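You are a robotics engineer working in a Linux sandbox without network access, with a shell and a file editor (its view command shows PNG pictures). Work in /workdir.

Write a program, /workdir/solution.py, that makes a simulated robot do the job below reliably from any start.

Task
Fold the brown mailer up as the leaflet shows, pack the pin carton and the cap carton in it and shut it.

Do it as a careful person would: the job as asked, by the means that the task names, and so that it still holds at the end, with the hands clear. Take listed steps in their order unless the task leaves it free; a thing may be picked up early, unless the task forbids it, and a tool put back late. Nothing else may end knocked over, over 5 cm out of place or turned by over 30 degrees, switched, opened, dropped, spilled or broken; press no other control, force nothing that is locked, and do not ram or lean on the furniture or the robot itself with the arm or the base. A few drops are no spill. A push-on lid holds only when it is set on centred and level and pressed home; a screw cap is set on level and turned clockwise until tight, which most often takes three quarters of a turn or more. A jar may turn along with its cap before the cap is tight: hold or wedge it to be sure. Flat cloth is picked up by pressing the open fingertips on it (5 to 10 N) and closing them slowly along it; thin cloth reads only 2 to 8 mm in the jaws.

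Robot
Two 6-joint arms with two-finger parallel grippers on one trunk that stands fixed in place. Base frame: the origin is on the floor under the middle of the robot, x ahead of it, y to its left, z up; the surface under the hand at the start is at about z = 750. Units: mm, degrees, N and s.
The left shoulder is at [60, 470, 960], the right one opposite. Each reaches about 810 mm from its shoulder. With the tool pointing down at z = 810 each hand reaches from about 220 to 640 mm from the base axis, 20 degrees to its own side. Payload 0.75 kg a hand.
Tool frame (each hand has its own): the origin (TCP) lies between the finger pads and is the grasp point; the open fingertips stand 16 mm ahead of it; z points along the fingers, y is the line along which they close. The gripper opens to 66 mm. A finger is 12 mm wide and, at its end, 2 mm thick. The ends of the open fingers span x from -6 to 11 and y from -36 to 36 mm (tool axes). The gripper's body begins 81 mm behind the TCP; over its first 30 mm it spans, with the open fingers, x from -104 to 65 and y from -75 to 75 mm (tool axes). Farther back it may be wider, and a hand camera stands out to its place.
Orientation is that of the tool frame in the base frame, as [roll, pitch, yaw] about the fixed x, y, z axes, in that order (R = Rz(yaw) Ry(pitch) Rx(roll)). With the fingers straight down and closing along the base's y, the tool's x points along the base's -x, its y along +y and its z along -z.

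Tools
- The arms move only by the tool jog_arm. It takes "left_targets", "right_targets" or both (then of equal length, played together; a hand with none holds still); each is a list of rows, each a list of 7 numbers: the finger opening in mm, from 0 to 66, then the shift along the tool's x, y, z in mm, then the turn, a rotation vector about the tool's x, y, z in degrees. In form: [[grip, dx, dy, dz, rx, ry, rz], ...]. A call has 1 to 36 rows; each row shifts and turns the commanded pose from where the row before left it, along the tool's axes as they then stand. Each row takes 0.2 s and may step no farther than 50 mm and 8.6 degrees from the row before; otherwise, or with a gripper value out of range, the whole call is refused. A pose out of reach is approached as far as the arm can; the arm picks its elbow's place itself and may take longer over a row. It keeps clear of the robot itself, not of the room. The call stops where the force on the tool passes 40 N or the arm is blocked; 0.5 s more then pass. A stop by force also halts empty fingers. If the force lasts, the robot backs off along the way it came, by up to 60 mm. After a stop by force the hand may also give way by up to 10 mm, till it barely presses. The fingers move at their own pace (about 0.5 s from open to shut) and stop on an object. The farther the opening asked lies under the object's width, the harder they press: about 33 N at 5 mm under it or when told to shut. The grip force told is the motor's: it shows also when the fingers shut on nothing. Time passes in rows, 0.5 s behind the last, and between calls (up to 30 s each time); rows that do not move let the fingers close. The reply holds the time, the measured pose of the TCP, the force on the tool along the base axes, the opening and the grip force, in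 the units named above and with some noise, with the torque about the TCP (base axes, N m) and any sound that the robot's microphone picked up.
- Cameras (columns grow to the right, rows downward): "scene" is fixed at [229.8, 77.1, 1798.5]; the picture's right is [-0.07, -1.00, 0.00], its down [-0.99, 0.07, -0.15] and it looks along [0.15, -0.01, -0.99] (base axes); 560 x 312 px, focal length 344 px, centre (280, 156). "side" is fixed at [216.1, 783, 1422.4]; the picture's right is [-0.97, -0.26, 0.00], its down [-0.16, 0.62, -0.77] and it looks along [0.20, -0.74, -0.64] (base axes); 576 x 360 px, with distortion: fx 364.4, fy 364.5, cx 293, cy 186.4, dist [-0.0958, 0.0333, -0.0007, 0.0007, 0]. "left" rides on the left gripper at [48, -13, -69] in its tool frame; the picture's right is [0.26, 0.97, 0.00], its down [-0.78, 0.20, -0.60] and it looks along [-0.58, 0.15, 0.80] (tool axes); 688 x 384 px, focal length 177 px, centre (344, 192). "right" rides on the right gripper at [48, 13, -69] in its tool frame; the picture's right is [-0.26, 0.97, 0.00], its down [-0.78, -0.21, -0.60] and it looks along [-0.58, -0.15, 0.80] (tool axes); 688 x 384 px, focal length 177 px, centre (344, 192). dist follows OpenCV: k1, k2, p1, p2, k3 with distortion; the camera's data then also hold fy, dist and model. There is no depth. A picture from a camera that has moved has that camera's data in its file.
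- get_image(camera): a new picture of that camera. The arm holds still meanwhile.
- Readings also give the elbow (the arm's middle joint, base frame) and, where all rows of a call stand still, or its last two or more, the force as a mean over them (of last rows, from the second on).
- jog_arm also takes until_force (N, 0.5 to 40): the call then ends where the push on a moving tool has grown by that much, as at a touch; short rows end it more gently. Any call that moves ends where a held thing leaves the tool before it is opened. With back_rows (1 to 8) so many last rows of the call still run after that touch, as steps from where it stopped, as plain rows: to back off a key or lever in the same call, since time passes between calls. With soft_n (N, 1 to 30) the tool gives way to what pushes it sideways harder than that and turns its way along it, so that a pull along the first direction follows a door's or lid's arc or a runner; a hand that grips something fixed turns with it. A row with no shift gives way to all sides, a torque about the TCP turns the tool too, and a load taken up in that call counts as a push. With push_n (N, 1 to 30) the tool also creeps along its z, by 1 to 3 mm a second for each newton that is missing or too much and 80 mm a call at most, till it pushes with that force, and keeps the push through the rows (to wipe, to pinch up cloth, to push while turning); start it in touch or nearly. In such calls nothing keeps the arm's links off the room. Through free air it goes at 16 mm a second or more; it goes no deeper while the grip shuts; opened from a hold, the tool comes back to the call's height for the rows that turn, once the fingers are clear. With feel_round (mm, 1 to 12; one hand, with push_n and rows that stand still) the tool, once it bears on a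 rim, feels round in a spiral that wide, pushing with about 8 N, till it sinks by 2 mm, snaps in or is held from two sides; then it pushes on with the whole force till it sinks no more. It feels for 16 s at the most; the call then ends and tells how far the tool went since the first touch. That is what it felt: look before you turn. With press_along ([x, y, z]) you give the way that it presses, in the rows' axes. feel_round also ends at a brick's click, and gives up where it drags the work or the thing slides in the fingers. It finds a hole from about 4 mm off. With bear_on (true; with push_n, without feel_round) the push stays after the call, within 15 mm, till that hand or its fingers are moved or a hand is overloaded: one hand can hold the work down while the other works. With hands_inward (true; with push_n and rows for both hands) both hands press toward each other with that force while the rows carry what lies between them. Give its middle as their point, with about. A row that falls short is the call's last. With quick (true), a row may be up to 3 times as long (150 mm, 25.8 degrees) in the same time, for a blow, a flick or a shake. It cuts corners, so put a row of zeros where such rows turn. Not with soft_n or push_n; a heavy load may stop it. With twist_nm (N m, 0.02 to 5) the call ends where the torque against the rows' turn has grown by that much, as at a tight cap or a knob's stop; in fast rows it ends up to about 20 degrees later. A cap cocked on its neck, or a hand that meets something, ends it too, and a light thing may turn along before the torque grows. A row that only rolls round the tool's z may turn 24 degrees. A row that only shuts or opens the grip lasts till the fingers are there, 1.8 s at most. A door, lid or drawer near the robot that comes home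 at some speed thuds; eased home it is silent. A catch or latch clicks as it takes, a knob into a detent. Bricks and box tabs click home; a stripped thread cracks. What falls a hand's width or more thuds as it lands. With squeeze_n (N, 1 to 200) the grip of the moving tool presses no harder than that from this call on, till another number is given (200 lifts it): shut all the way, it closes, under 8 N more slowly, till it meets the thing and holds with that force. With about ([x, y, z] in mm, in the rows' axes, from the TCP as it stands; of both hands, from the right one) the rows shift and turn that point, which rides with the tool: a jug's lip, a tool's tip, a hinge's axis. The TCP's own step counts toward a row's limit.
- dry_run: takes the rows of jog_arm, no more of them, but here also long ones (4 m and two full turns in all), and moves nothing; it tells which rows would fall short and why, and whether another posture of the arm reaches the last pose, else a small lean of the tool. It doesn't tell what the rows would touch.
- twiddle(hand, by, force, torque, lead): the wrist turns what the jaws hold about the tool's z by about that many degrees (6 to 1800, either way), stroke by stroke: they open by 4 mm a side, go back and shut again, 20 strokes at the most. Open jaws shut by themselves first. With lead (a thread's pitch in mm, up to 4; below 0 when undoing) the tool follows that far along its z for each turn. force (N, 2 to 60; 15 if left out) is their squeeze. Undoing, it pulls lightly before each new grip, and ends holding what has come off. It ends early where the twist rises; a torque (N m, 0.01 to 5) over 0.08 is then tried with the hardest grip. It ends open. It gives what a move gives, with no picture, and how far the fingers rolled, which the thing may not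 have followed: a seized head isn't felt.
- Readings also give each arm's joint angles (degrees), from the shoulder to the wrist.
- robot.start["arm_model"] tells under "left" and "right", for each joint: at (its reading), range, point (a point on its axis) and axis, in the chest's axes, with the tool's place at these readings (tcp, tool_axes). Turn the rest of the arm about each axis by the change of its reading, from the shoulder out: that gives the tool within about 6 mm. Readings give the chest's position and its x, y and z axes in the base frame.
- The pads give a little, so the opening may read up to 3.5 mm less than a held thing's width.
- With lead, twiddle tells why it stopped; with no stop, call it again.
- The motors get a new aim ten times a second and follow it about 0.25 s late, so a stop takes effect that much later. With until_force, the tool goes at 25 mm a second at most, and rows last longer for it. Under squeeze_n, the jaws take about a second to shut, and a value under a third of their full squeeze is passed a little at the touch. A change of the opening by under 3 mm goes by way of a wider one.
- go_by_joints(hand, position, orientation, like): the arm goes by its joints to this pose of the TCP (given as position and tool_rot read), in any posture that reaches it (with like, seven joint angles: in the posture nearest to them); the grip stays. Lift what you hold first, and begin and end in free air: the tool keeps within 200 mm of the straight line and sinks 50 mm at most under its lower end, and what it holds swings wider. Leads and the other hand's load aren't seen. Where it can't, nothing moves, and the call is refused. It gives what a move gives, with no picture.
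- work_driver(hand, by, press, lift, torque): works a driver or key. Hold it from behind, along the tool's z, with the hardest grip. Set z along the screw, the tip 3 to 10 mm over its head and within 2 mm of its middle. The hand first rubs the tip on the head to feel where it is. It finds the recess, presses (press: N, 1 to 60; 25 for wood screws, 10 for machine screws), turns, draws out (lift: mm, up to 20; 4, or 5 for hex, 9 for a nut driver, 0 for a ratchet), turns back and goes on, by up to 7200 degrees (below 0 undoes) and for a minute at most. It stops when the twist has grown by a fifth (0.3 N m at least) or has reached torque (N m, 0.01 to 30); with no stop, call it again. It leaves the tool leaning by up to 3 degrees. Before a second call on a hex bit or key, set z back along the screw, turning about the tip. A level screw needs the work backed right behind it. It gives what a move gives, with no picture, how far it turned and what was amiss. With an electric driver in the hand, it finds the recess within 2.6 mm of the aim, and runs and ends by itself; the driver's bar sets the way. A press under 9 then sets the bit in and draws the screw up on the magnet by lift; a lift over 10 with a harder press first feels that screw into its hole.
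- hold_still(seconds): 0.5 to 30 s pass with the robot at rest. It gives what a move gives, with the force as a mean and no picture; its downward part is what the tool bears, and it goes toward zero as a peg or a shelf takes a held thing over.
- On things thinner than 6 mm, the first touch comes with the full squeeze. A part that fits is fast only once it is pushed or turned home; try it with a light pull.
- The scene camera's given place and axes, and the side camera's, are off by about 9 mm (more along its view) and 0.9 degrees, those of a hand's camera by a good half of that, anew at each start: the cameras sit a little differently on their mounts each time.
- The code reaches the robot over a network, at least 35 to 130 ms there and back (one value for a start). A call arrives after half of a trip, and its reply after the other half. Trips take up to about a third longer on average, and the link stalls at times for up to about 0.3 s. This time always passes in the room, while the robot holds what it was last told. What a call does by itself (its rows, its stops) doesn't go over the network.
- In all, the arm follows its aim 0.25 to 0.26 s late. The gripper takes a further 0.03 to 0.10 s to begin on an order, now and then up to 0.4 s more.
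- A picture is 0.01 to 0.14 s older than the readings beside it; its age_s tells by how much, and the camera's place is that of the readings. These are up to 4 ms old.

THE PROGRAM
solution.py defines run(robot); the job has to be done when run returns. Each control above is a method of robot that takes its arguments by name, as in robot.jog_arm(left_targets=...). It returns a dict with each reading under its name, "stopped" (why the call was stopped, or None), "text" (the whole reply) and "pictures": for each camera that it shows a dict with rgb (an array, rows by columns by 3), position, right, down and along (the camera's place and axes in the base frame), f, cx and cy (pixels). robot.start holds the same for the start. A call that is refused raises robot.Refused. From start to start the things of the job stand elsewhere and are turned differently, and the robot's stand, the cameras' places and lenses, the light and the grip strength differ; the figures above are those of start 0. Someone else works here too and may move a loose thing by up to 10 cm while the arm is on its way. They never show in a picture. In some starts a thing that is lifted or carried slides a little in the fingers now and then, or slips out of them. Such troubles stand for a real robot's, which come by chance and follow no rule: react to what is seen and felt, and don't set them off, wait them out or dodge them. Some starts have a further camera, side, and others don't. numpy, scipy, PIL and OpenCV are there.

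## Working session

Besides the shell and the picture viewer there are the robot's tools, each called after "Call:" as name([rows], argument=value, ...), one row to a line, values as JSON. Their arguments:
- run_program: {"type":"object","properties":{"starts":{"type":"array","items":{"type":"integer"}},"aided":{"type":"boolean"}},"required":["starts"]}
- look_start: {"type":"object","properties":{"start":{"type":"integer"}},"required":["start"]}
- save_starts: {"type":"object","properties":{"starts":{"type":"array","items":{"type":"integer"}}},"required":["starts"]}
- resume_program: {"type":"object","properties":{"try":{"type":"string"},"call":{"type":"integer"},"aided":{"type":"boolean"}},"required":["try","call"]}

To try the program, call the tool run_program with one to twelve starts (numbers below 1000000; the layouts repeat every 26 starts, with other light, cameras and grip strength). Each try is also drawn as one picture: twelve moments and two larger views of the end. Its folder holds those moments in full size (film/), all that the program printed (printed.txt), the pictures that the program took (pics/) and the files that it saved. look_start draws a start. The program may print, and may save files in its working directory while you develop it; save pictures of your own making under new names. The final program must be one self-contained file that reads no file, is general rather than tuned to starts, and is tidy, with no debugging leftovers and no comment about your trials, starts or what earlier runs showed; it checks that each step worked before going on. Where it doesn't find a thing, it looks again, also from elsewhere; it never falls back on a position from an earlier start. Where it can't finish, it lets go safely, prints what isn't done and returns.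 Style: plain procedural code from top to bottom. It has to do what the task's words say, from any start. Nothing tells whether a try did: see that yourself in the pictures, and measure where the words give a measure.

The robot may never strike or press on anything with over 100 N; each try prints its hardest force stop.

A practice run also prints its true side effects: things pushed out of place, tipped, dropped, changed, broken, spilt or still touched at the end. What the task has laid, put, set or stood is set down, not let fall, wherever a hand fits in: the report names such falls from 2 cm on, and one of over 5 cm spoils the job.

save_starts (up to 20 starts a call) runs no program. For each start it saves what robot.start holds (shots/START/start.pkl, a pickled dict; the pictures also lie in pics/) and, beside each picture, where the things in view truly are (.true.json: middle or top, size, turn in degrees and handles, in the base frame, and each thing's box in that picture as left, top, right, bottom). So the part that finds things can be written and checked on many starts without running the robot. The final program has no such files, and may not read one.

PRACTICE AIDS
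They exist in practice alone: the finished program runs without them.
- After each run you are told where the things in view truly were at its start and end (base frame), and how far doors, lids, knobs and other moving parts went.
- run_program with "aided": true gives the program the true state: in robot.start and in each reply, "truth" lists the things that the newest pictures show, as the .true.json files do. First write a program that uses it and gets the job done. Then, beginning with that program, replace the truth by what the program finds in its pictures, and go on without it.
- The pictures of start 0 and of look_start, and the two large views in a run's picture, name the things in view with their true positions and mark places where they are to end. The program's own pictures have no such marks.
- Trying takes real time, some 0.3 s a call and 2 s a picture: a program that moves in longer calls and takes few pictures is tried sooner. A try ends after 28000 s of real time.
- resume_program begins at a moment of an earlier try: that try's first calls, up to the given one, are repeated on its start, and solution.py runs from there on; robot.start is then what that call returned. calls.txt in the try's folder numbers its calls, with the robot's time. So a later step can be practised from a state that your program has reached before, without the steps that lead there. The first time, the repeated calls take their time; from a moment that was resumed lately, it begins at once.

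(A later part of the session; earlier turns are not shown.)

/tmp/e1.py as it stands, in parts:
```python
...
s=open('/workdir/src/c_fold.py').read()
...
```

```bash
cd /workdir; for s in 1 3 10; do echo "--- $s"; W=200 ./lg 67.$s 7 8 'b|f|[LR][bf]e|[LR]w|lid|tuck|L(out|top|in)' | head -50; done
```

```text
--- 1
272 LOC s (371.8 5.4 1.3) sh0.75 {} [-1 2 1 y0]
274 LOC s (371.8 5.4 1.3) sh0.69 {} [-1 2 1 y0]
277 pinch front wall l(-55 25 24) e(-1.4 -0.2 0.2) F(0 -1 0) g1.6 [-4 1 4 y0 t3]
278 press l(-55 26 24) e(-1.6 0.5 0.0) F(-1 -2 16) g1.6 [-4 2 5 y-1 t4]
282 LOC s+r (369.7 4.5 0.5) sh0.65 {} [-1 3 1 y-1]
286 down r(-26 -225 0) e(0.3 -5.0 0.2) F(-3 -3 6) [-1 3 2 y-1]
287 edge r(-30 -209 0) e(-3.9 2.3 -0.1) F(1 -6 0) [-1 3 2 y-1]
289 peel r(-33 -186 41) e(-6.6 2.9 -3.2) F(1 -2 -0) [-1 3 1 y-1] Rin=13 Rout=12 Rtop=14
291 set r(-25 -215 46) e(0.7 -1.2 -0.4) F(2 1 -0) [-1 3 1 y-1]
294 down r(-25 -223 0) e(0.7 -3.1 0.1) F(0 -2 6) [-1 3 1 y-1]
295 edge r(-28 -208 1) e(-2.5 3.0 0.1) F(0 -8 2) [-1 4 1 y-1]
297 peel r(-34 -183 41) e(-8.4 6.0 -2.8) F(0 0 -1) [-1 4 2 y-1]
299 set r(-27 -217 44) e(-0.5 -3.1 -2.3) F(-1 -0 -1) [-1 4 2 y-1]
301 low r(3 -211 1) e(3.4 -9.8 -1.1) F(-2 -5 4) [-1 4 2 y-2]
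302 over r(-1 -57 63) e(-2.9 -4.5 -3.5) F(-1 0 -1) [0 5 2 y-1] Rin=16 Rtop=2
!! roll the right side wall over: the side flap did not come up
304  [0 5 2 y-1] Rin=16 Rtop=2
313 LOC s (371.4 6.3 0.7) sh0.77 {} [-1 1 1 y-1] Rin=16
315 LOC s (371.3 6.4 0.8) sh0.73 {} [-1 1 1 y-1]
318 pinch front wall l(-55 26 25) e(-1.6 0.1 0.7) F(-1 1 -1) g1.8 [-3 0 3 y-1 t2]
319 press l(-54 26 25) e(-1.3 0.7 0.4) F(1 -4 15) g1.9 [-2 1 4 y-1 t3]
323 LOC s+r (369.6 4.7 0.8) sh0.66 {} [-1 2 1 y-1]
327 down r(-26 -222 1) e(-0.2 -1.7 0.3) F(-1 -1 1) [-2 2 1 y-1] Rin=16 Rtop=2
328 edge r(-37 -196 3) e(-10.7 14.9 2.2) F(-0 1 -1) [-2 2 1 y-1] Rin=16 Rtop=2
330 peel r(-34 -178 44) e(-7.8 9.2 -0.9) F(0 -1 -2) [-1 2 2 y-1] Rin=29 Rout=11 Rtop=11
332 set r(-26 -212 46) e(-0.3 1.6 -0.0) F(1 0 0) [-1 2 2 y-1] Rin=17 Rtop=4
335 down r(-27 -222 0) e(-0.7 -1.9 0.1) F(-2 -1 4) [-1 2 2 y-2] Rin=17 Rtop=4
336 edge r(-35 -195 3) e(-8.7 16.0 2.7) F(-0 -0 1) [-1 2 2 y-2] Rin=17 Rtop=4
338 peel r(-34 -181 42) e(-8.1 6.1 -2.5) F(1 -1 -1) [-1 2 2 y-2] Rin=27 Rout=10 Rtop=10
340 set r(-26 -211 46) e(0.5 2.2 0.3) F(3 2 -2) [-1 2 2 y-2] Rin=17 Rtop=4
342 low r(-2 -203 2) e(-1.9 -1.8 -0.0) F(-1 -0 0) [-1 2 2 y-2] Rin=17 Rtop=4
343 over r(-1 -53 64) e(-2.4 -1.4 -1.8) F(-1 -1 -0) [-1 2 1 y-2] Rtop=14
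!! roll the right side wall over: the side flap did not come up
345  [-1 2 1 y-2] Rtop=14
354 LOC s (370.2 5.6 0.1) sh0.69 {} [-1 1 1 y0] Rin=21
356 LOC s (370.3 5.6 0.1) sh0.68 {} [-1 1 1 y0]
359 pinch front wall l(-54 25 24) e(-0.7 -0.4 -0.3) F(1 -0 -0) g2.2 [-2 0 4 y0 t2]
360 press l(-54 27 23) e(-1.3 1.0 -1.1) F(1 -4 13) g2.3 [-2 1 4 y-1 t3]
364 LOC s+r (368.4 4.8 0.2) sh0.57 {} [-1 3 2 y-1]
368 down r(-27 -222 0) e(-1.0 -1.9 0.1) F(-2 -1 2) [-1 3 2 y-1] Rin=21 Rtop=14
369 edge r(-38 -194 2) e(-11.7 16.7 1.5) F(-0 1 1) [-1 3 1 y-1] Rin=21 Rtop=14
371 peel r(-35 -180 43) e(-9.0 7.2 -1.7) F(0 -1 -1) [-1 3 2 y-1] Rin=26 Rout=5 Rtop=20
373 set r(-25 -212 46) e(0.8 1.8 0.4) F(2 1 -1) [-1 3 2 y-1] Rin=22 Rtop=16
376 down r(-25 -222 1) e(0.5 -1.9 0.2) F(0 -0 1) [-1 3 1 y-1] Rin=22 Rtop=16
377 edge r(-37 -196 3) e(-10.7 15.5 2.0) F(-0 1 -1) [-1 3 2 y-1] Rin=22 Rtop=16
379 peel r(-34 -181 42) e(-8.4 6.2 -2.1) F(-1 -1 -2) [-1 3 2 y-1] Rin=26 Rout=5 Rtop=20
381 set r(-26 -213 46) e(0.1 0.6 -0.3) F(2 2 -1) [0 3 2 y-1] Rin=22 Rtop=16
383 low r(-3 -203 3) e(-2.9 -2.0 0.1) F(-2 -1 0) [0 3 2 y-2] Rin=22 Rtop=16
384 over r(0 -54 65) e(-1.1 -1.8 -1.0) F(1 1 -2) [0 3 1 y-2] Rin=21 Rtop=14
!! roll the right side wall over: the side flap did not come up
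--- 3
260 LOC s (377.0 -1.8 -0.5) sh0.91 {} [2 -6 1 y0]
262 LOC s (377.1 -1.6 -0.5) sh0.92 {} [2 -6 1 y0]
265 pinch front wall l(-54 25 24) e(-1.2 -0.3 0.2) F(-1 2 4) g2.5 [1 -5 7 y2 t5]
266 press l(-57 25 23) e(-3.6 -0.2 -0.9) F(-0 -3 18) g2.4 [-3 -8 8 y-1 t7]
270 LOC s+r (373.1 -4.1 -0.6) sh0.81 {} [2 -5 3 y-1 t2]
274 down r(-26 -222 1) e(-0.1 -1.6 0.5) F(-0 -1 2) [2 -5 3 y-1 t2]
275 edge r(-30 -208 1) e(-4.4 2.8 0.2) F(-1 -9 1) [1 -5 3 y-1 t2]
277 peel r(-33 -183 43) e(-7.2 5.1 -1.7) F(-1 -2 -1) [2 -4 3 y-1 t2] Rin=10 Rout=18 Rtop=10
279 set r(-28 -213 46) e(-1.7 0.6 -0.2) F(-0 0 0) [2 -3 3 y-1 t2] Rout=4
282 down r(-27 -222 1) e(-1.4 -1.8 0.5) F(-3 -1 2) [2 -3 3 y-1 t2] Rout=4
283 edge r(-33 -204 1) e(-6.6 7.4 -0.0) F(-0 -6 0) [2 -3 3 y-1] Rout=4
285 peel r(-32 -182 44) e(-5.9 5.8 -0.8) F(1 -1 -1) [2 -3 3 y-2] Rin=8 Rout=20 Rtop=9
287 set r(-26 -211 47) e(0.1 2.0 1.2) F(2 0 -1) [2 -3 3 y-2] Rout=6
289 low r(-1 -205 2) e(-1.0 -3.9 -0.7) F(-2 -3 2) [2 -3 3 y-2] Rout=6
290 over r(5 -55 69) e(3.1 -3.2 2.8) F(-1 -2 2) [4 -2 1 y-1] Rin=8 Rout=90 Rtop=71
293 comb r(5 -52 59) e(1.1 1.7 5.1) F(1 2 2) [4 -2 2 y-1] Rin=8 Rout=90 Rtop=92
294 comb r(6 -59 48) e(0.9 1.5 6.0) F(-1 -1 0) [4 -2 2 y-1] Rin=33 Rout=88 Rtop=98
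295 comb r(8 -64 40) e(0.6 2.9 6.0) F(1 1 1) [4 -2 2 y-1] Rin=56 Rout=89 Rtop=98
297 pinch r(12 -79 27) e(1.0 -1.7 3.2) F(-1 -2 3) g8.1 [6 -1 1 y-1] Rin=111 Rout=90 Rtop=69
298 out r(11 -79 28) e(0.2 3.7 3.9) F(2 4 2) g8.9 [6 -1 2 y-1] Rin=116 Rout=90 Rtop=63
299 in r(10 -80 27) e(-0.6 4.1 3.0) F(1 1 -1) g9.0 [6 -1 2 y-1] Rin=103 Rout=90 Rtop=78
300 out r(10 -79 28) e(-0.8 4.0 3.9) F(-2 2 6) g10.9 [5 -2 2 y-2] Rin=120 Rout=90 Rtop=58
   # 301 heard: click
301 in r(10 -81 27) e(-0.9 3.8 2.8) F(0 -1 -0) g10.1 [6 -2 2 y-2] Rin=98 Rout=90 Rtop=82
302 locked r(-16 -150 130) e(-1.1 -0.1 -0.1) F(1 0 -1) [6 -2 2 y-2] Rin=104 Rout=90 Rtop=75
305 LOC s+r (376.8 0.3 -1.9) sh0.74 { Rin=98 Rout=88 Rtop=82} [2 -6 2 y-1] Rin=104 Rout=90 Rtop=75
--- 10
285 LOC s (379.0 0.8 1.1) sh0.98 {} [0 -2 1 y0]
287 LOC s (379.2 0.9 1.0) sh0.96 {} [0 -2 1 y0]
290 pinch front wall l(-53 25 24) e(0.1 -0.8 0.1) F(0 -2 0) g1.8 [-1 -3 5 y0 t2]
291 press l(-54 28 23) e(-1.4 2.1 -1.6) F(1 -1 15) g2.0 [-2 -1 5 y0 t4]
295 LOC s+r (377.6 1.4 0.8) sh0.83 {} [-1 -1 2 y0]
299 down r(-26 -222 2) e(0.1 -1.9 1.9) F(-4 -4 8) [-1 -1 2 y-1]
300 edge r(-30 -209 2) e(-3.5 2.2 -0.2) F(-0 -10 0) [-1 0 2 y-1]
302 peel r(-33 -183 45) e(-6.9 6.2 -1.5) F(-0 -1 -1) [-1 1 2 y-1] Rin=9 Rout=19 Rtop=10
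304 set r(-28 -212 46) e(-1.8 1.1 -0.2) F(2 2 -0) [-1 1 2 y-1] Rlidw=-1 Rout=5
307 down r(-25 -221 2) e(1.4 -1.2 1.6) F(-1 -2 6) [-1 1 2 y-1] Rout=5
308 edge r(-36 -198 3) e(-10.1 12.7 1.2) F(-1 -2 -1) [-1 1 2 y-1] Rout=7
310 peel r(-32 -182 44) e(-6.5 6.0 -1.6) F(1 -1 -1) [-1 1 2 y-1] Rin=9 Rout=20 Rtop=9
312 set r(-27 -213 45) e(-0.6 0.8 -0.6) F(2 1 -0) [-1 1 2 y-1] Rlidw=-1 Rout=6
314 low r(1 -206 3) e(0.9 -4.9 0.8) F(-2 -2 -0) [-1 1 2 y-1] Rout=6
315 over r(5 -52 69) e(3.7 -0.3 2.9) F(1 0 2) [0 2 1 y-1] Rin=10 Rlidw=-1 Rout=90 Rtop=73
318 comb r(5 -54 58) e(1.3 0.4 4.4) F(0 1 2) [0 1 1 y-1] Rin=10 Rlidw=-1 Rout=89 Rtop=94
319 comb r(7 -60 46) e(1.4 0.4 4.5) F(0 -1 3) [0 1 1 y-1] Rin=36 Rlidw=-1 Rout=88 Rtop=98
320 comb r(8 -67 38) e(-0.1 -0.2 3.6) F(0 -0 1) [0 2 2 y-1] Rin=61 Rlidw=-1 Rout=89 Rtop=98
322 pinch r(10 -76 28) e(-0.8 1.2 4.0) F(-3 -1 5) g20.4 [0 2 1 y-1] Rin=71 Rlidw=-1 Rout=90 Rtop=91
323 out r(10 -81 29) e(-0.7 2.3 4.8) F(-3 -3 4) g12.5 [0 2 1 y-1] Rin=100 Rlidw=-1 Rout=89 Rtop=73
   # 324 heard: click
324 in r(10 -83 28) e(-0.6 1.9 3.9) F(-1 1 1) g9.5 [0 2 1 y-1] Rin=100 Rlidw=-1 Rout=90 Rtop=80
325 locked r(-19 -151 127) e(-3.6 -0.9 -2.9) F(-0 1 -1) [0 2 1 y-1] Rin=99 Rlidw=-1 Rout=90 Rtop=80
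328 LOC s+r (378.9 3.2 0.2) sh0.82 { Rin=98 Rout=88 Rtop=82} [-1 -1 1 y0] Rin=99 Rout=90 Rtop=80
```

```bash
cd /workdir; cat > tools/peels.py <<'E'
import sys,glob,re
for run in sys.argv[1:]:
  for d in sorted(glob.glob('/workdir/runs/%03d_*'%int(run)),key=lambda s:int(s.split('start')[1])):
    L=open(d+'/log.txt').read().split('\n'); on=False; out=''
    for l in L:
        if l.startswith('== mark s6 '): on=True; out=d.split('start')[1]+' L:'
        if l.startswith('== mark s7 '): print(out); out=d.split('start')[1]+' R:'
        if l.startswith('== mark s8 '): break
        if not on: continue
        m=re.match(r'\d+ (edge|peel|set|low|over|high|curl) ([lr])\(.*?\) e\((.*?)\)',l)
        if m:
            S=m.group(2).upper(); a=[int((re.search(r'\b%s%s=(-?\d+)'%(S,k),l) or [0,0])[1]) for k in ('out','top','in')]
            e=[float(x) for x in m.group(3).split()]
            if m.group(1)=='edge': out+=' |e%d'%abs(e[1])
            elif m.group(1)!='low': out+=' %s%d/%d/%d'%(m.group(1)[0],*a)
        if l.startswith('!!'): out+=' !!\n      '
        if 'click' in l: out+=' click'
    print(out)
E
python3 tools/peels.py 67
```

```text
1 L: |e2 p18/11/10 s4/0/0 |e11 p18/11/11 s5/0/0 o90/68/13 click
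1 R: |e2 p12/14/13 s0/0/0 |e3 p0/0/0 s0/0/0 o0/2/16 !!
       |e14 p11/11/29 s0/4/17 |e16 p10/10/27 s0/4/17 o0/14/0 !!
       |e16 p5/20/26 s0/16/22 |e15 p5/20/26 s0/16/22 o0/14/21 !!
      
3 L: |e4 p17/11/10 s2/0/0 |e7 p18/9/8 s4/0/0 o90/70/10 click
3 R: |e2 p18/10/10 s4/0/0 |e7 p20/9/8 s6/0/0 o90/71/8 click
5 L: |e1 p18/10/10 s3/0/0 |e6 p20/9/8 s6/0/0 o89/73/10 click
5 R: |e1 p15/11/14 s0/0/4 |e5 p17/10/14 s3/0/5 o89/63/22 click
7 L: |e10 p17/11/10 s3/0/0 |e11 p20/10/9 s5/0/0 o90/70/12 click
7 R: |e3 p0/10/42 s0/0/19 |e15 p11/6/30 s0/0/20 o90/45/39 click
10 L: |e0 p0/13/40 s0/0/17 |e12 p12/7/29 s0/0/18 o90/52/36 click
10 R: |e2 p19/10/9 s5/0/0 |e12 p20/9/9 s6/0/0 o90/73/10 click
12 L: |e4 p17/12/11 s3/0/0 |e12 p18/11/10 s4/0/0 o90/72/13 click
12 R: |e2 p16/14/13 s4/0/0 |e12 p23/9/8 s7/0/0 o90/78/9 click
13 L: |e3 p18/11/11 s3/0/0 |e10 p19/10/10 s5/0/0 o90/68/15 click
13 R: |e1 p20/10/9 s5/0/0 |e12 p22/8/7 s7/0/0 o90/68/11 click
14 L: |e0 p19/11/10 s4/0/0 |e12 p23/9/8 s8/0/0 o89/71/11 click
14 R: |e3 p0/13/36 s0/0/16 |e13 p11/7/28 s0/0/17 o90/44/36 click
17 L: |e0 p17/11/10 s3/0/0 |e3 p20/10/9 s6/0/0 o90/70/11 click
17 R: |e3 p0/11/38 s0/0/17 |e15 p11/7/29 s0/0/18 o88/49/38 click
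18 L: |e0 p18/11/10 s4/0/0 |e6 p17/12/12 s5/0/0 o90/70/14 click
18 R: |e1 p18/11/10 s4/0/0 |e7 p18/11/10 s4/0/0 o89/72/15 click
20 L: |e2 p19/10/9 s4/0/0 |e12 p20/10/9 s6/0/0 o90/70/10 click
20 R: |e1 p19/10/9 s4/0/0 |e14 p21/8/8 s6/0/0 o90/74/9 click
22 L: |e3 p18/10/10 s3/0/0 |e8 p19/10/9 s5/0/0 o90/67/14 click
22 R: |e1 p0/15/36 s0/2/16 |e17 p12/10/27 s0/3/16 o90/52/32 click
```

```bash
cd /workdir; for s in 1 3 5 7 10 14 17 22; do echo "--- $s"; W=230 ./lg 67.$s 7 8 '[LR]w|lid|tuck|L(out|top|in|be|fe)|Rlidw|Llidw' | grep -E "edge|peel|over|low" | head -7 | sed -E 's/F\([^)]*\)//'; done
```

```text
--- 1
287 edge r(-30 -209 0) e(-3.9 2.3 -0.1)  [-1 3 2 y-1] Rbe=84 Rfe=68 b=90 f=89
289 peel r(-33 -186 41) e(-6.6 2.9 -3.2)  [-1 3 1 y-1] Rbe=84 Rfe=69 Rin=13 Rout=12 Rtop=14 b=90 f=89
295 edge r(-28 -208 1) e(-2.5 3.0 0.1)  [-1 4 1 y-1] Rbe=84 Rfe=68 b=90 f=89
297 peel r(-34 -183 41) e(-8.4 6.0 -2.8)  [-1 4 2 y-1] Rbe=84 Rfe=68 b=90 f=89
301 low r(3 -211 1) e(3.4 -9.8 -1.1)  [-1 4 2 y-2] Rfe=68 b=90 f=89
302 over r(-1 -57 63) e(-2.9 -4.5 -3.5)  [0 5 2 y-1] Rbe=84 Rfe=68 Rin=16 Rtop=2 f=89
!! roll the right side wall over: the side flap did not come up
--- 3
275 edge r(-30 -208 1) e(-4.4 2.8 0.2)  [1 -5 3 y-1 t2] Rbe=84 Rfe=85 b=86 f=91
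277 peel r(-33 -183 43) e(-7.2 5.1 -1.7)  [2 -4 3 y-1 t2] Rbe=84 Rfe=85 Rin=10 Rout=18 Rtop=10 b=86 f=91
283 edge r(-33 -204 1) e(-6.6 7.4 -0.0)  [2 -3 3 y-1] Rbe=84 Rfe=85 Rout=4 b=86 f=91
285 peel r(-32 -182 44) e(-5.9 5.8 -0.8)  [2 -3 3 y-2] Rbe=84 Rfe=85 Rin=8 Rout=20 Rtop=9 b=86 f=91
289 low r(-1 -205 2) e(-1.0 -3.9 -0.7)  [2 -3 3 y-2] Rfe=85 Rout=6 b=86 f=91
290 over r(5 -55 69) e(3.1 -3.2 2.8)  [4 -2 1 y-1] Rbe=90 Rfe=90 Rin=8 Rout=90 Rtop=71 f=89
--- 5
273 edge r(-28 -209 -1) e(-2.1 1.6 0.1)  [-3 2 1 y-1] Rbe=87 Rfe=84 b=88 f=89
275 peel r(-33 -184 40) e(-7.0 6.2 -3.1)  [-3 3 2 y-1] Rbe=87 Rfe=84 Rin=14 Rout=15 Rtop=11 b=88 f=89
281 edge r(-30 -206 -1) e(-4.5 5.4 0.3)  [-3 3 1 y-1] Rbe=87 Rfe=84 Rin=5 b=88 f=89
283 peel r(-34 -182 41) e(-7.6 5.3 -2.1)  [-3 3 2 y-1] Rbe=87 Rfe=84 Rin=14 Rout=17 Rtop=10 b=88 f=89
287 low r(-1 -208 -1) e(-0.8 -7.4 -3.0)  [-2 3 2 y-1] Rfe=84 Rin=5 Rout=2 b=88 f=89
288 over r(5 -54 68) e(3.8 -2.0 1.7)  [-1 4 1 y0] Rbe=89 Rfe=89 Rin=22 Rout=89 Rtop=63 f=89
--- 7
289 edge r(-27 -208 0) e(-1.4 3.2 0.2)  [-3 6 2 y1] Rbe=84 Rfe=85 b=88 f=89
291 peel r(-27 -186 45) e(-1.1 2.0 0.7)  [-3 6 1 y0] Rbe=84 Rfe=85 Rin=42 Rtop=10 b=88 f=89
297 edge r(-37 -195 1) e(-11.0 15.9 1.0)  [-3 7 2 y0] Rbe=84 Rfe=85 Rin=19 b=88 f=89
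299 peel r(-33 -180 41) e(-6.6 7.0 -2.9)  [-3 7 2 y0] Rbe=84 Rfe=85 Rin=30 Rout=11 Rtop=6 b=88 f=89
303 low r(0 -200 2) e(0.4 0.7 -0.3)  [-3 6 2 y0] Rbe=84 Rfe=85 Rin=20 b=88 f=89
304 over r(6 -54 69) e(4.8 -1.9 3.1)  g46.2 [-3 7 1 y0] Rbe=90 Rfe=90 Rin=39 Rout=90 Rtop=45 f=89
--- 10
300 edge r(-30 -209 2) e(-3.5 2.2 -0.2)  [-1 0 2 y-1] Rbe=85 Rfe=86 b=90 f=89
302 peel r(-33 -183 45) e(-6.9 6.2 -1.5)  [-1 1 2 y-1] Rbe=85 Rfe=86 Rin=9 Rout=19 Rtop=10 b=90 f=89
308 edge r(-36 -198 3) e(-10.1 12.7 1.2)  [-1 1 2 y-1] Rbe=85 Rfe=86 Rout=7 b=90 f=89
310 peel r(-32 -182 44) e(-6.5 6.0 -1.6)  [-1 1 2 y-1] Rbe=85 Rfe=86 Rin=9 Rout=20 Rtop=9 b=90 f=89
314 low r(1 -206 3) e(0.9 -4.9 0.8)  [-1 1 2 y-1] Rfe=86 Rout=6 b=90 f=89
315 over r(5 -52 69) e(3.7 -0.3 2.9)  [0 2 1 y-1] Rbe=90 Rfe=90 Rin=10 Rout=90 Rtop=73 f=89
--- 14
298 edge r(-31 -208 -1) e(-4.9 3.4 -0.1)  [-8 4 1 y0] Rbe=84 Rfe=84 b=89 f=88
300 peel r(-30 -188 43) e(-3.7 0.1 0.6)  [-8 5 1 y0] Rbe=84 Rfe=84 Rin=36 Rtop=13 b=89 f=89
306 edge r(-38 -198 1) e(-12.1 13.3 1.9)  [-8 5 2 y0] Rbe=84 Rfe=84 Rin=16 b=89 f=89
308 peel r(-36 -182 42) e(-9.6 5.8 -1.1)  [-8 5 2 y-1] Rbe=84 Rfe=83 Rin=28 Rout=11 Rtop=7 b=89 f=89
312 low r(-3 -203 2) e(-3.0 -1.8 -0.2)  [-8 5 2 y-1] Rfe=83 Rin=17 b=89 f=89
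313 over r(4 -53 70) e(2.1 -1.2 4.4)  [-8 5 1 y-1] Rbe=90 Rfe=90 Rin=36 Rout=90 Rtop=44 f=89
--- 17
293 edge r(-31 -207 -1) e(-4.9 3.6 -0.2)  [-2 8 1 y-1] Rbe=85 Rfe=82 b=88 f=89
295 peel r(-30 -188 43) e(-4.0 0.4 0.1)  [-1 9 1 y-1] Rbe=85 Rfe=82 Rin=38 Rtop=11 b=88 f=89
301 edge r(-39 -195 0) e(-13.3 15.7 1.3)  [-1 9 2 y-1] Rbe=85 Rfe=82 Rin=17 b=88 f=89
303 peel r(-33 -178 41) e(-7.1 9.0 -2.1)  [-1 9 2 y-1] Rbe=85 Rfe=82 Rin=29 Rout=11 Rtop=7 b=88 f=89
307 low r(-2 -202 1) e(-1.8 -0.8 -1.5)  [-1 9 2 y-1] Rfe=82 Rin=18 b=88 f=89
308 over r(5 -53 68) e(3.6 -1.0 2.2)  [-1 9 1 y-1] Rbe=89 Rfe=89 Rin=38 Rout=88 Rtop=49 f=89
--- 22
263 edge r(-26 -210 0) e(-0.2 1.3 0.3)  [3 2 1 y-1] Rbe=85 Rfe=86 b=88 f=88
265 peel r(-26 -189 46) e(0.3 1.2 1.6)  [3 3 1 y-1] Rbe=85 Rfe=86 Rin=36 Rtop=15 b=88 f=89
271 edge r(-36 -193 2) e(-10.3 17.9 2.0)  [3 3 2 y-1] Rbe=85 Rfe=86 Rin=17 Rtop=3 b=88 f=89
273 peel r(-34 -180 42) e(-8.0 7.7 -1.7)  [3 3 2 y-1] Rbe=85 Rfe=86 Rin=27 Rout=12 Rtop=10 b=88 f=89
277 low r(-1 -202 2) e(-1.0 -1.1 -0.4)  [3 3 2 y-1] Rfe=86 Rin=16 Rtop=3 b=88 f=89
278 over r(5 -54 70) e(3.9 -2.2 3.7)  [3 3 1 y-1] Rbe=90 Rfe=90 Rin=32 Rout=90 Rtop=52 f=89
```

```bash
cd /workdir; for s in 67.1 67.10 66.15 67.3 67.5; do echo "--- $s"; W=200 ./lg $s 4 5 '[LR]w|lid|tuck|L(out|top|in|be|fe)|Rlidw|Llidw' | head -24; done
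```

```text
--- 67.1
169 LOC s (425.2 9.8 4.0) sh0.76 {b=85 f=84} [-1 2 1 y0]
171 LOC s (425.2 9.6 4.1) sh0.63 {b=85 f=84} [-1 2 1 y0] b=87 f=83
174 pinch front wall l(-54 25 26) e(-0.6 -0.8 2.0) F(0 -0 -1) g1.6 [-2 2 2 y0] Rbe=-17 b=86 f=86
176 press l(-51 27 26) e(1.9 1.5 1.9) F(1 -2 18) g1.7 [1 4 2 y0] Rbe=-17 b=86 f=84
180 LOC s+r (381.0 1.9 -0.2) sh0.79 {b=84 f=83 Rbe=-10 Rfe=-8} [-2 2 2 y0] Rbe=-17 b=86 f=84
183 38 r(42 -118 16) e(3.2 -5.9 -2.9) F(2 -1 -2) [-14 10 1 y-1] Rbe=8 b=85 f=86
184 94 r(26 -95 17) e(1.2 -7.2 -3.6) F(-0 -1 -1) [-12 13 1 y0] Rbe=51 b=80 f=86
185 150 r(30 -61 13) e(0.9 -6.2 -3.3) F(-0 -3 1) [-12 12 1 y0] Rbe=143 b=78 f=86
187 right back ear r(32 -227 118) e(0.4 -2.9 -3.8) F(1 0 -1) [-12 12 1 y-1] Rbe=84 b=78 f=86
190 38 r(-41 -118 12) e(-2.2 -5.9 -4.1) F(-1 -2 -0) [-13 12 1 y-1] Rbe=84 Rfe=26 b=78 f=86
191 94 r(-23 -95 15) e(2.4 -6.4 -3.0) F(0 -2 -0) [-13 12 1 y-1] Rbe=84 Rfe=66 b=78 f=86
192 150 r(-27 -61 15) e(2.6 -6.3 -2.6) F(-0 -2 1) [-13 12 1 y-1] Rbe=84 Rfe=116 b=78 f=86
194 right front ear r(-30 -227 116) e(0.8 -3.4 -1.2) F(1 -0 -1) [-13 11 1 y-2] Rbe=84 Rfe=68 b=78 f=86
197 LOC s+r (369.8 10.8 -1.6) sh0.87 {b=77 f=86 Rbe=85 Rfe=85} [-2 2 1 y0] Rbe=84 Rfe=68 b=78 f=86
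--- 67.10
153 LOC s (419.2 9.8 2.7) sh0.97 {b=84 f=86} [0 -2 1 y0]
155 LOC s (418.9 9.5 2.8) sh0.93 {b=84 f=86} [0 -2 1 y0] b=86 f=84
158 pinch front wall l(-53 27 24) e(-0.3 1.5 -0.6) F(-1 1 0) g1.6 [-1 -1 2 y0] Rbe=-16 Rfe=-1 b=86 f=86
160 press l(-54 29 23) e(-1.2 3.4 -1.3) F(-1 -0 15) g2.1 [-2 0 1 y-1] Rbe=-16 Rfe=-1 b=86 f=84
164 LOC s+r (376.3 1.2 -0.4) sh0.91 {b=84 f=85 Rbe=-10 Rfe=-8} [0 -1 2 y-1] Rbe=-16 Rfe=-1 b=86 f=84
167 38 r(43 -114 18) e(3.6 -2.1 -0.7) F(2 -1 -1) [-9 6 2 y-4] Rbe=14 Rfe=-1 b=86 f=87
168 94 r(38 -99 20) e(12.8 -10.6 -0.6) F(1 -3 1) [-9 7 2 y-4] Rbe=26 Rfe=-1 b=96 f=87
169 150 r(52 -75 16) e(22.9 -20.2 -0.8) F(4 -6 2) [-9 7 3 y-4] Rbe=26 Rfe=-1 Rout=-3 Rtop=2 b=101 f=87
!! fold in the right ears: the right back ear jams
169  [-9 7 3 y-4] Rbe=26 Rfe=-1 Rout=-3 Rtop=2 b=101 f=87
178 LOC s (352.7 35.6 -22.3) sh0.94 {b=87 f=83} [1 -1 1 y0] 
180 LOC s (352.8 35.4 -22.3) sh0.93 {b=88 f=83} [1 -1 1 y0] b=91 f=84
183 pinch front wall l(-52 27 25) e(1.1 1.0 0.9) F(1 -0 0) g1.6 [1 -1 1 y0] Rbe=6 b=90 f=86
185 press l(-52 27 25) e(0.9 1.1 0.9) F(-0 -0 20) g2.0 [0 -1 2 y0] Rbe=6 b=88 f=85
189 LOC s+r (378.9 0.8 0.4) sh0.87 {b=85 f=85 Rbe=-10 Rfe=-8} [-1 -2 2 y0] Rbe=6 b=88 f=84
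192 38 r(43 -115 16) e(4.6 -3.3 -2.2) F(1 -1 -1) [-1 -2 2 y0] Rbe=31 Rtop=1 b=88 f=85
193 94 r(29 -94 18) e(3.9 -5.5 -2.5) F(0 -2 1) [-1 -2 1 y0] Rbe=81 Rtop=1 b=88 f=84
194 150 r(28 -55 14) e(-1.4 -0.6 -1.7) F(-1 -0 -0) [-1 -2 2 y0] Rbe=144 Rtop=1 b=83 f=84
196 right back ear r(31 -223 119) e(0.3 1.3 -2.3) F(3 0 -1) [-1 -1 2 y0] Rbe=86 Rtop=1 b=82 f=84
199 38 r(-41 -112 14) e(-2.8 0.3 -1.6) F(-2 -2 -1) [-1 -1 2 y0] Rbe=86 Rfe=36 Rtop=1 b=82 f=84
200 94 r(-23 -90 17) e(1.5 -1.7 -0.1) F(-1 -2 1) [-1 -1 2 y0] Rbe=86 Rfe=84 Rtop=1 b=82 f=84
201 150 r(-26 -58 16) e(3.6 -3.9 -0.6) F(-2 -2 1) [-1 -1 2 y0] Rbe=86 Rfe=146 b=82 f=84
203 right front ear r(-31 -224 116) e(-0.3 -0.4 -1.2) F(-0 -1 -1) [-1 -1 2 y0] Rbe=86 Rfe=86 b=82 f=84
206 LOC s+r (378.7 1.3 -0.2) sh0.92 {b=81 f=85 Rbe=85 Rfe=85} [-1 -1 2 y0] Rbe=86 Rfe=86 b=82 f=84
--- 66.15
141 LOC s (418.0 6.3 1.4) sh0.99 {b=84 f=85} [2 -3 1 y0]
143 LOC s (418.0 6.3 1.5) sh0.97 {b=84 f=85} [2 -3 1 y-1] b=85 f=83
146 pinch front wall l(-52 24 26) e(1.4 -1.1 2.1) F(1 -1 -1) g1.9 [2 -3 2 y-1] Rbe=-13 b=85 f=85
148 press l(-52 26 25) e(0.7 0.6 0.9) F(1 -3 15) g2.0 [1 -2 2 y0] Rbe=-13 b=85 f=84
152 LOC s+r (378.4 1.4 -0.1) sh0.94 {b=84 f=84 Rbe=-10 Rfe=10} [1 -3 2 y0] Rbe=-13 b=85 f=84
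155 38 r(41 -115 19) e(2.3 -3.1 -0.2) F(3 1 -2) [-12 7 2 y-4] Rbe=7 b=85 f=87
156 94 r(27 -94 21) e(2.0 -5.7 -0.1) F(0 -1 -1) [-10 10 1 y-2] Rbe=42 b=92 f=86
157 150 r(43 -73 15) e(13.0 -18.3 -1.5) F(1 -8 3) [-8 13 1 y0] Rbe=55 b=93 f=86
!! fold in the right ears: the right back ear jams
157  [-8 13 1 y0] Rbe=55 b=93 f=86
166 LOC s (355.4 48.4 -13.1) sh0.95 {b=87 f=85} [2 -3 1 y0] 
168 LOC s (355.4 48.5 -13.0) sh0.95 {b=87 f=86} [2 -3 1 y0] b=90 f=83
171 pinch front wall l(-53 26 25) e(0.4 0.1 1.2) F(-0 -1 2) g1.8 [1 -3 2 y0] Rbe=27 b=89 f=85
173 press l(-52 27 25) e(1.1 1.0 1.1) F(2 -3 15) g1.9 [2 -3 2 y0] Rbe=27 b=86 f=84
177 LOC s+r (379.3 0.2 -0.3) sh0.90 {b=86 f=83 Rbe=85 Rfe=10} [1 -3 2 y-1] Rbe=27 b=86 f=84
180 38 r(-42 -113 14) e(-3.6 -1.6 -2.3) F(-2 -2 0) [1 -3 2 y-1] Rbe=27 Rfe=34 b=86 f=84
181 94 r(-26 -92 15) e(-0.4 -3.5 -2.8) F(-0 -3 0) [1 -3 2 y-1] Rbe=27 Rfe=80 b=86 f=84
182 150 r(-25 -57 17) e(4.3 -2.0 -0.3) F(1 0 -1) [1 -3 2 y-1] Rbe=27 Rfe=146 b=86 f=84
184 right front ear r(-31 -224 115) e(-0.3 -0.0 -1.9) F(2 0 -1) [1 -3 2 y-1] Rfe=86 b=86 f=84
187 LOC s+r (379.1 0.5 -0.5) sh0.89 {b=86 f=84 Rbe=85 Rfe=85} [1 -3 2 y0] Rbe=27 Rfe=86 b=86 f=84
--- 67.3
153 LOC s (417.2 12.1 2.9) sh0.94 {b=83 f=86} [1 -6 1 y-1]
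155 LOC s (417.1 11.9 3.0) sh0.92 {b=83 f=87} [2 -6 1 y-1] b=85 f=85
158 pinch front wall l(-54 28 25) e(-0.8 2.2 1.1) F(-1 1 3) g1.8 [1 -7 1 y-1] Rbe=-12 Rfe=-4 b=84 f=86
160 press l(-54 27 25) e(-0.6 1.9 0.7) F(2 -4 16) g1.9 [1 -7 2 y-1] Rbe=-12 Rfe=-4 b=84 f=84
164 LOC s+r (377.5 -0.9 -0.6) sh0.95 {b=82 f=84 Rbe=-10 Rfe=-8} [2 -6 2 y-1] Rfe=-4 b=84 f=84
167 38 r(42 -115 17) e(2.1 -3.6 -1.8) F(3 -0 -2) [2 -6 3 y-1 t2] Rbe=31 Rfe=-4 b=85 f=86
168 94 r(29 -94 20) e(2.9 -5.5 -1.9) F(-1 -2 -1) [2 -6 2 y-1] Rbe=80 Rfe=-4 b=85 f=84
169 150 r(26 -57 15) e(-3.4 -2.2 -2.1) F(-2 -2 -1) [2 -5 2 y-1] Rbe=142 Rfe=-4 b=82 f=84
171 right back ear r(29 -224 121) e(-2.6 -0.1 -1.6) F(0 0 -1) [2 -5 2 y-1] Rbe=84 Rfe=-4 b=80 f=84
174 38 r(-44 -113 14) e(-5.9 -0.7 -1.9) F(-1 -1 -1) [1 -5 2 y-1] Rbe=84 Rfe=34 b=80 f=84
175 94 r(-25 -91 17) e(-0.2 -3.3 -0.6) F(-0 -1 -0) [1 -5 2 y-1] Rbe=84 Rfe=79 b=80 f=84
176 150 r(-26 -58 17) e(3.3 -3.6 -0.2) F(2 -1 0) [1 -5 2 y-1] Rbe=84 Rfe=144 b=80 f=84
178 right front ear r(-33 -225 117) e(-2.5 -0.9 0.1) F(-1 -1 -0) [1 -5 2 y-1] Rbe=84 Rfe=85 b=80 f=84
181 LOC s+r (376.8 -0.5 -1.1) sh0.96 {b=79 f=84 Rbe=85 Rfe=85} [1 -5 2 y-1] Rbe=84 Rfe=85 b=80 f=84
--- 67.5
153 LOC s (421.9 8.9 1.3) sh0.85 {b=83 f=86} [-2 0 1 y0]
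155 LOC s (421.6 8.7 1.6) sh0.81 {b=83 f=86} [-2 0 1 y-1] b=86 f=84
158 pinch front wall l(-52 26 26) e(1.2 0.3 1.4) F(0 -1 0) g1.6 [-1 0 2 y-1] Rbe=-14 Rfe=-1 b=86 f=86
160 press l(-53 27 24) e(-0.3 1.2 0.3) F(1 -1 15) g1.7 [-2 0 2 y-1] Rbe=-14 Rfe=-1 b=85 f=84
164 LOC s+r (380.4 -0.7 -0.6) sh0.81 {b=83 f=84 Rbe=-10 Rfe=-8} [-4 1 2 y0] Rfe=-1 b=85 f=84
167 38 r(42 -115 16) e(3.2 -3.0 -3.2) F(2 0 -2) [-4 1 3 y0 t2] Rbe=30 Rfe=-1 b=86 f=87
168 94 r(30 -94 18) e(4.2 -6.1 -3.2) F(1 -1 0) [-4 2 2 y0] Rbe=77 Rfe=-1 b=87 f=84
169 150 r(29 -56 14) e(-0.8 -1.8 -2.7) F(-1 -1 1) [-4 2 2 y0] Rbe=146 Rfe=-1 b=81 f=84
171 right back ear r(32 -224 119) e(0.8 -0.3 -3.3) F(1 1 -2) [-4 2 2 y0] Rbe=87 Rfe=-1 b=80 f=84
174 38 r(-42 -113 13) e(-3.1 -0.9 -3.6) F(-2 -0 -1) [-4 2 2 y0] Rbe=87 Rfe=36 b=80 f=85
175 94 r(-26 -92 13) e(-1.2 -3.4 -4.3) F(-3 -1 -0) [-4 2 2 y0] Rbe=87 Rfe=78 b=80 f=85
176 150 r(-27 -58 14) e(2.4 -3.4 -3.4) F(1 -1 -1) [-4 2 2 y0] Rbe=87 Rfe=143 b=80 f=85
178 right front ear r(-30 -225 114) e(0.5 -1.4 -2.9) F(1 -0 -1) [-5 2 2 y0] Rbe=87 Rfe=85 b=80 f=85
181 LOC s+r (379.6 -0.1 -1.3) sh0.85 {b=78 f=84 Rbe=85 Rfe=85} [-5 1 2 y0] Rbe=87 Rfe=85 b=80 f=85
```

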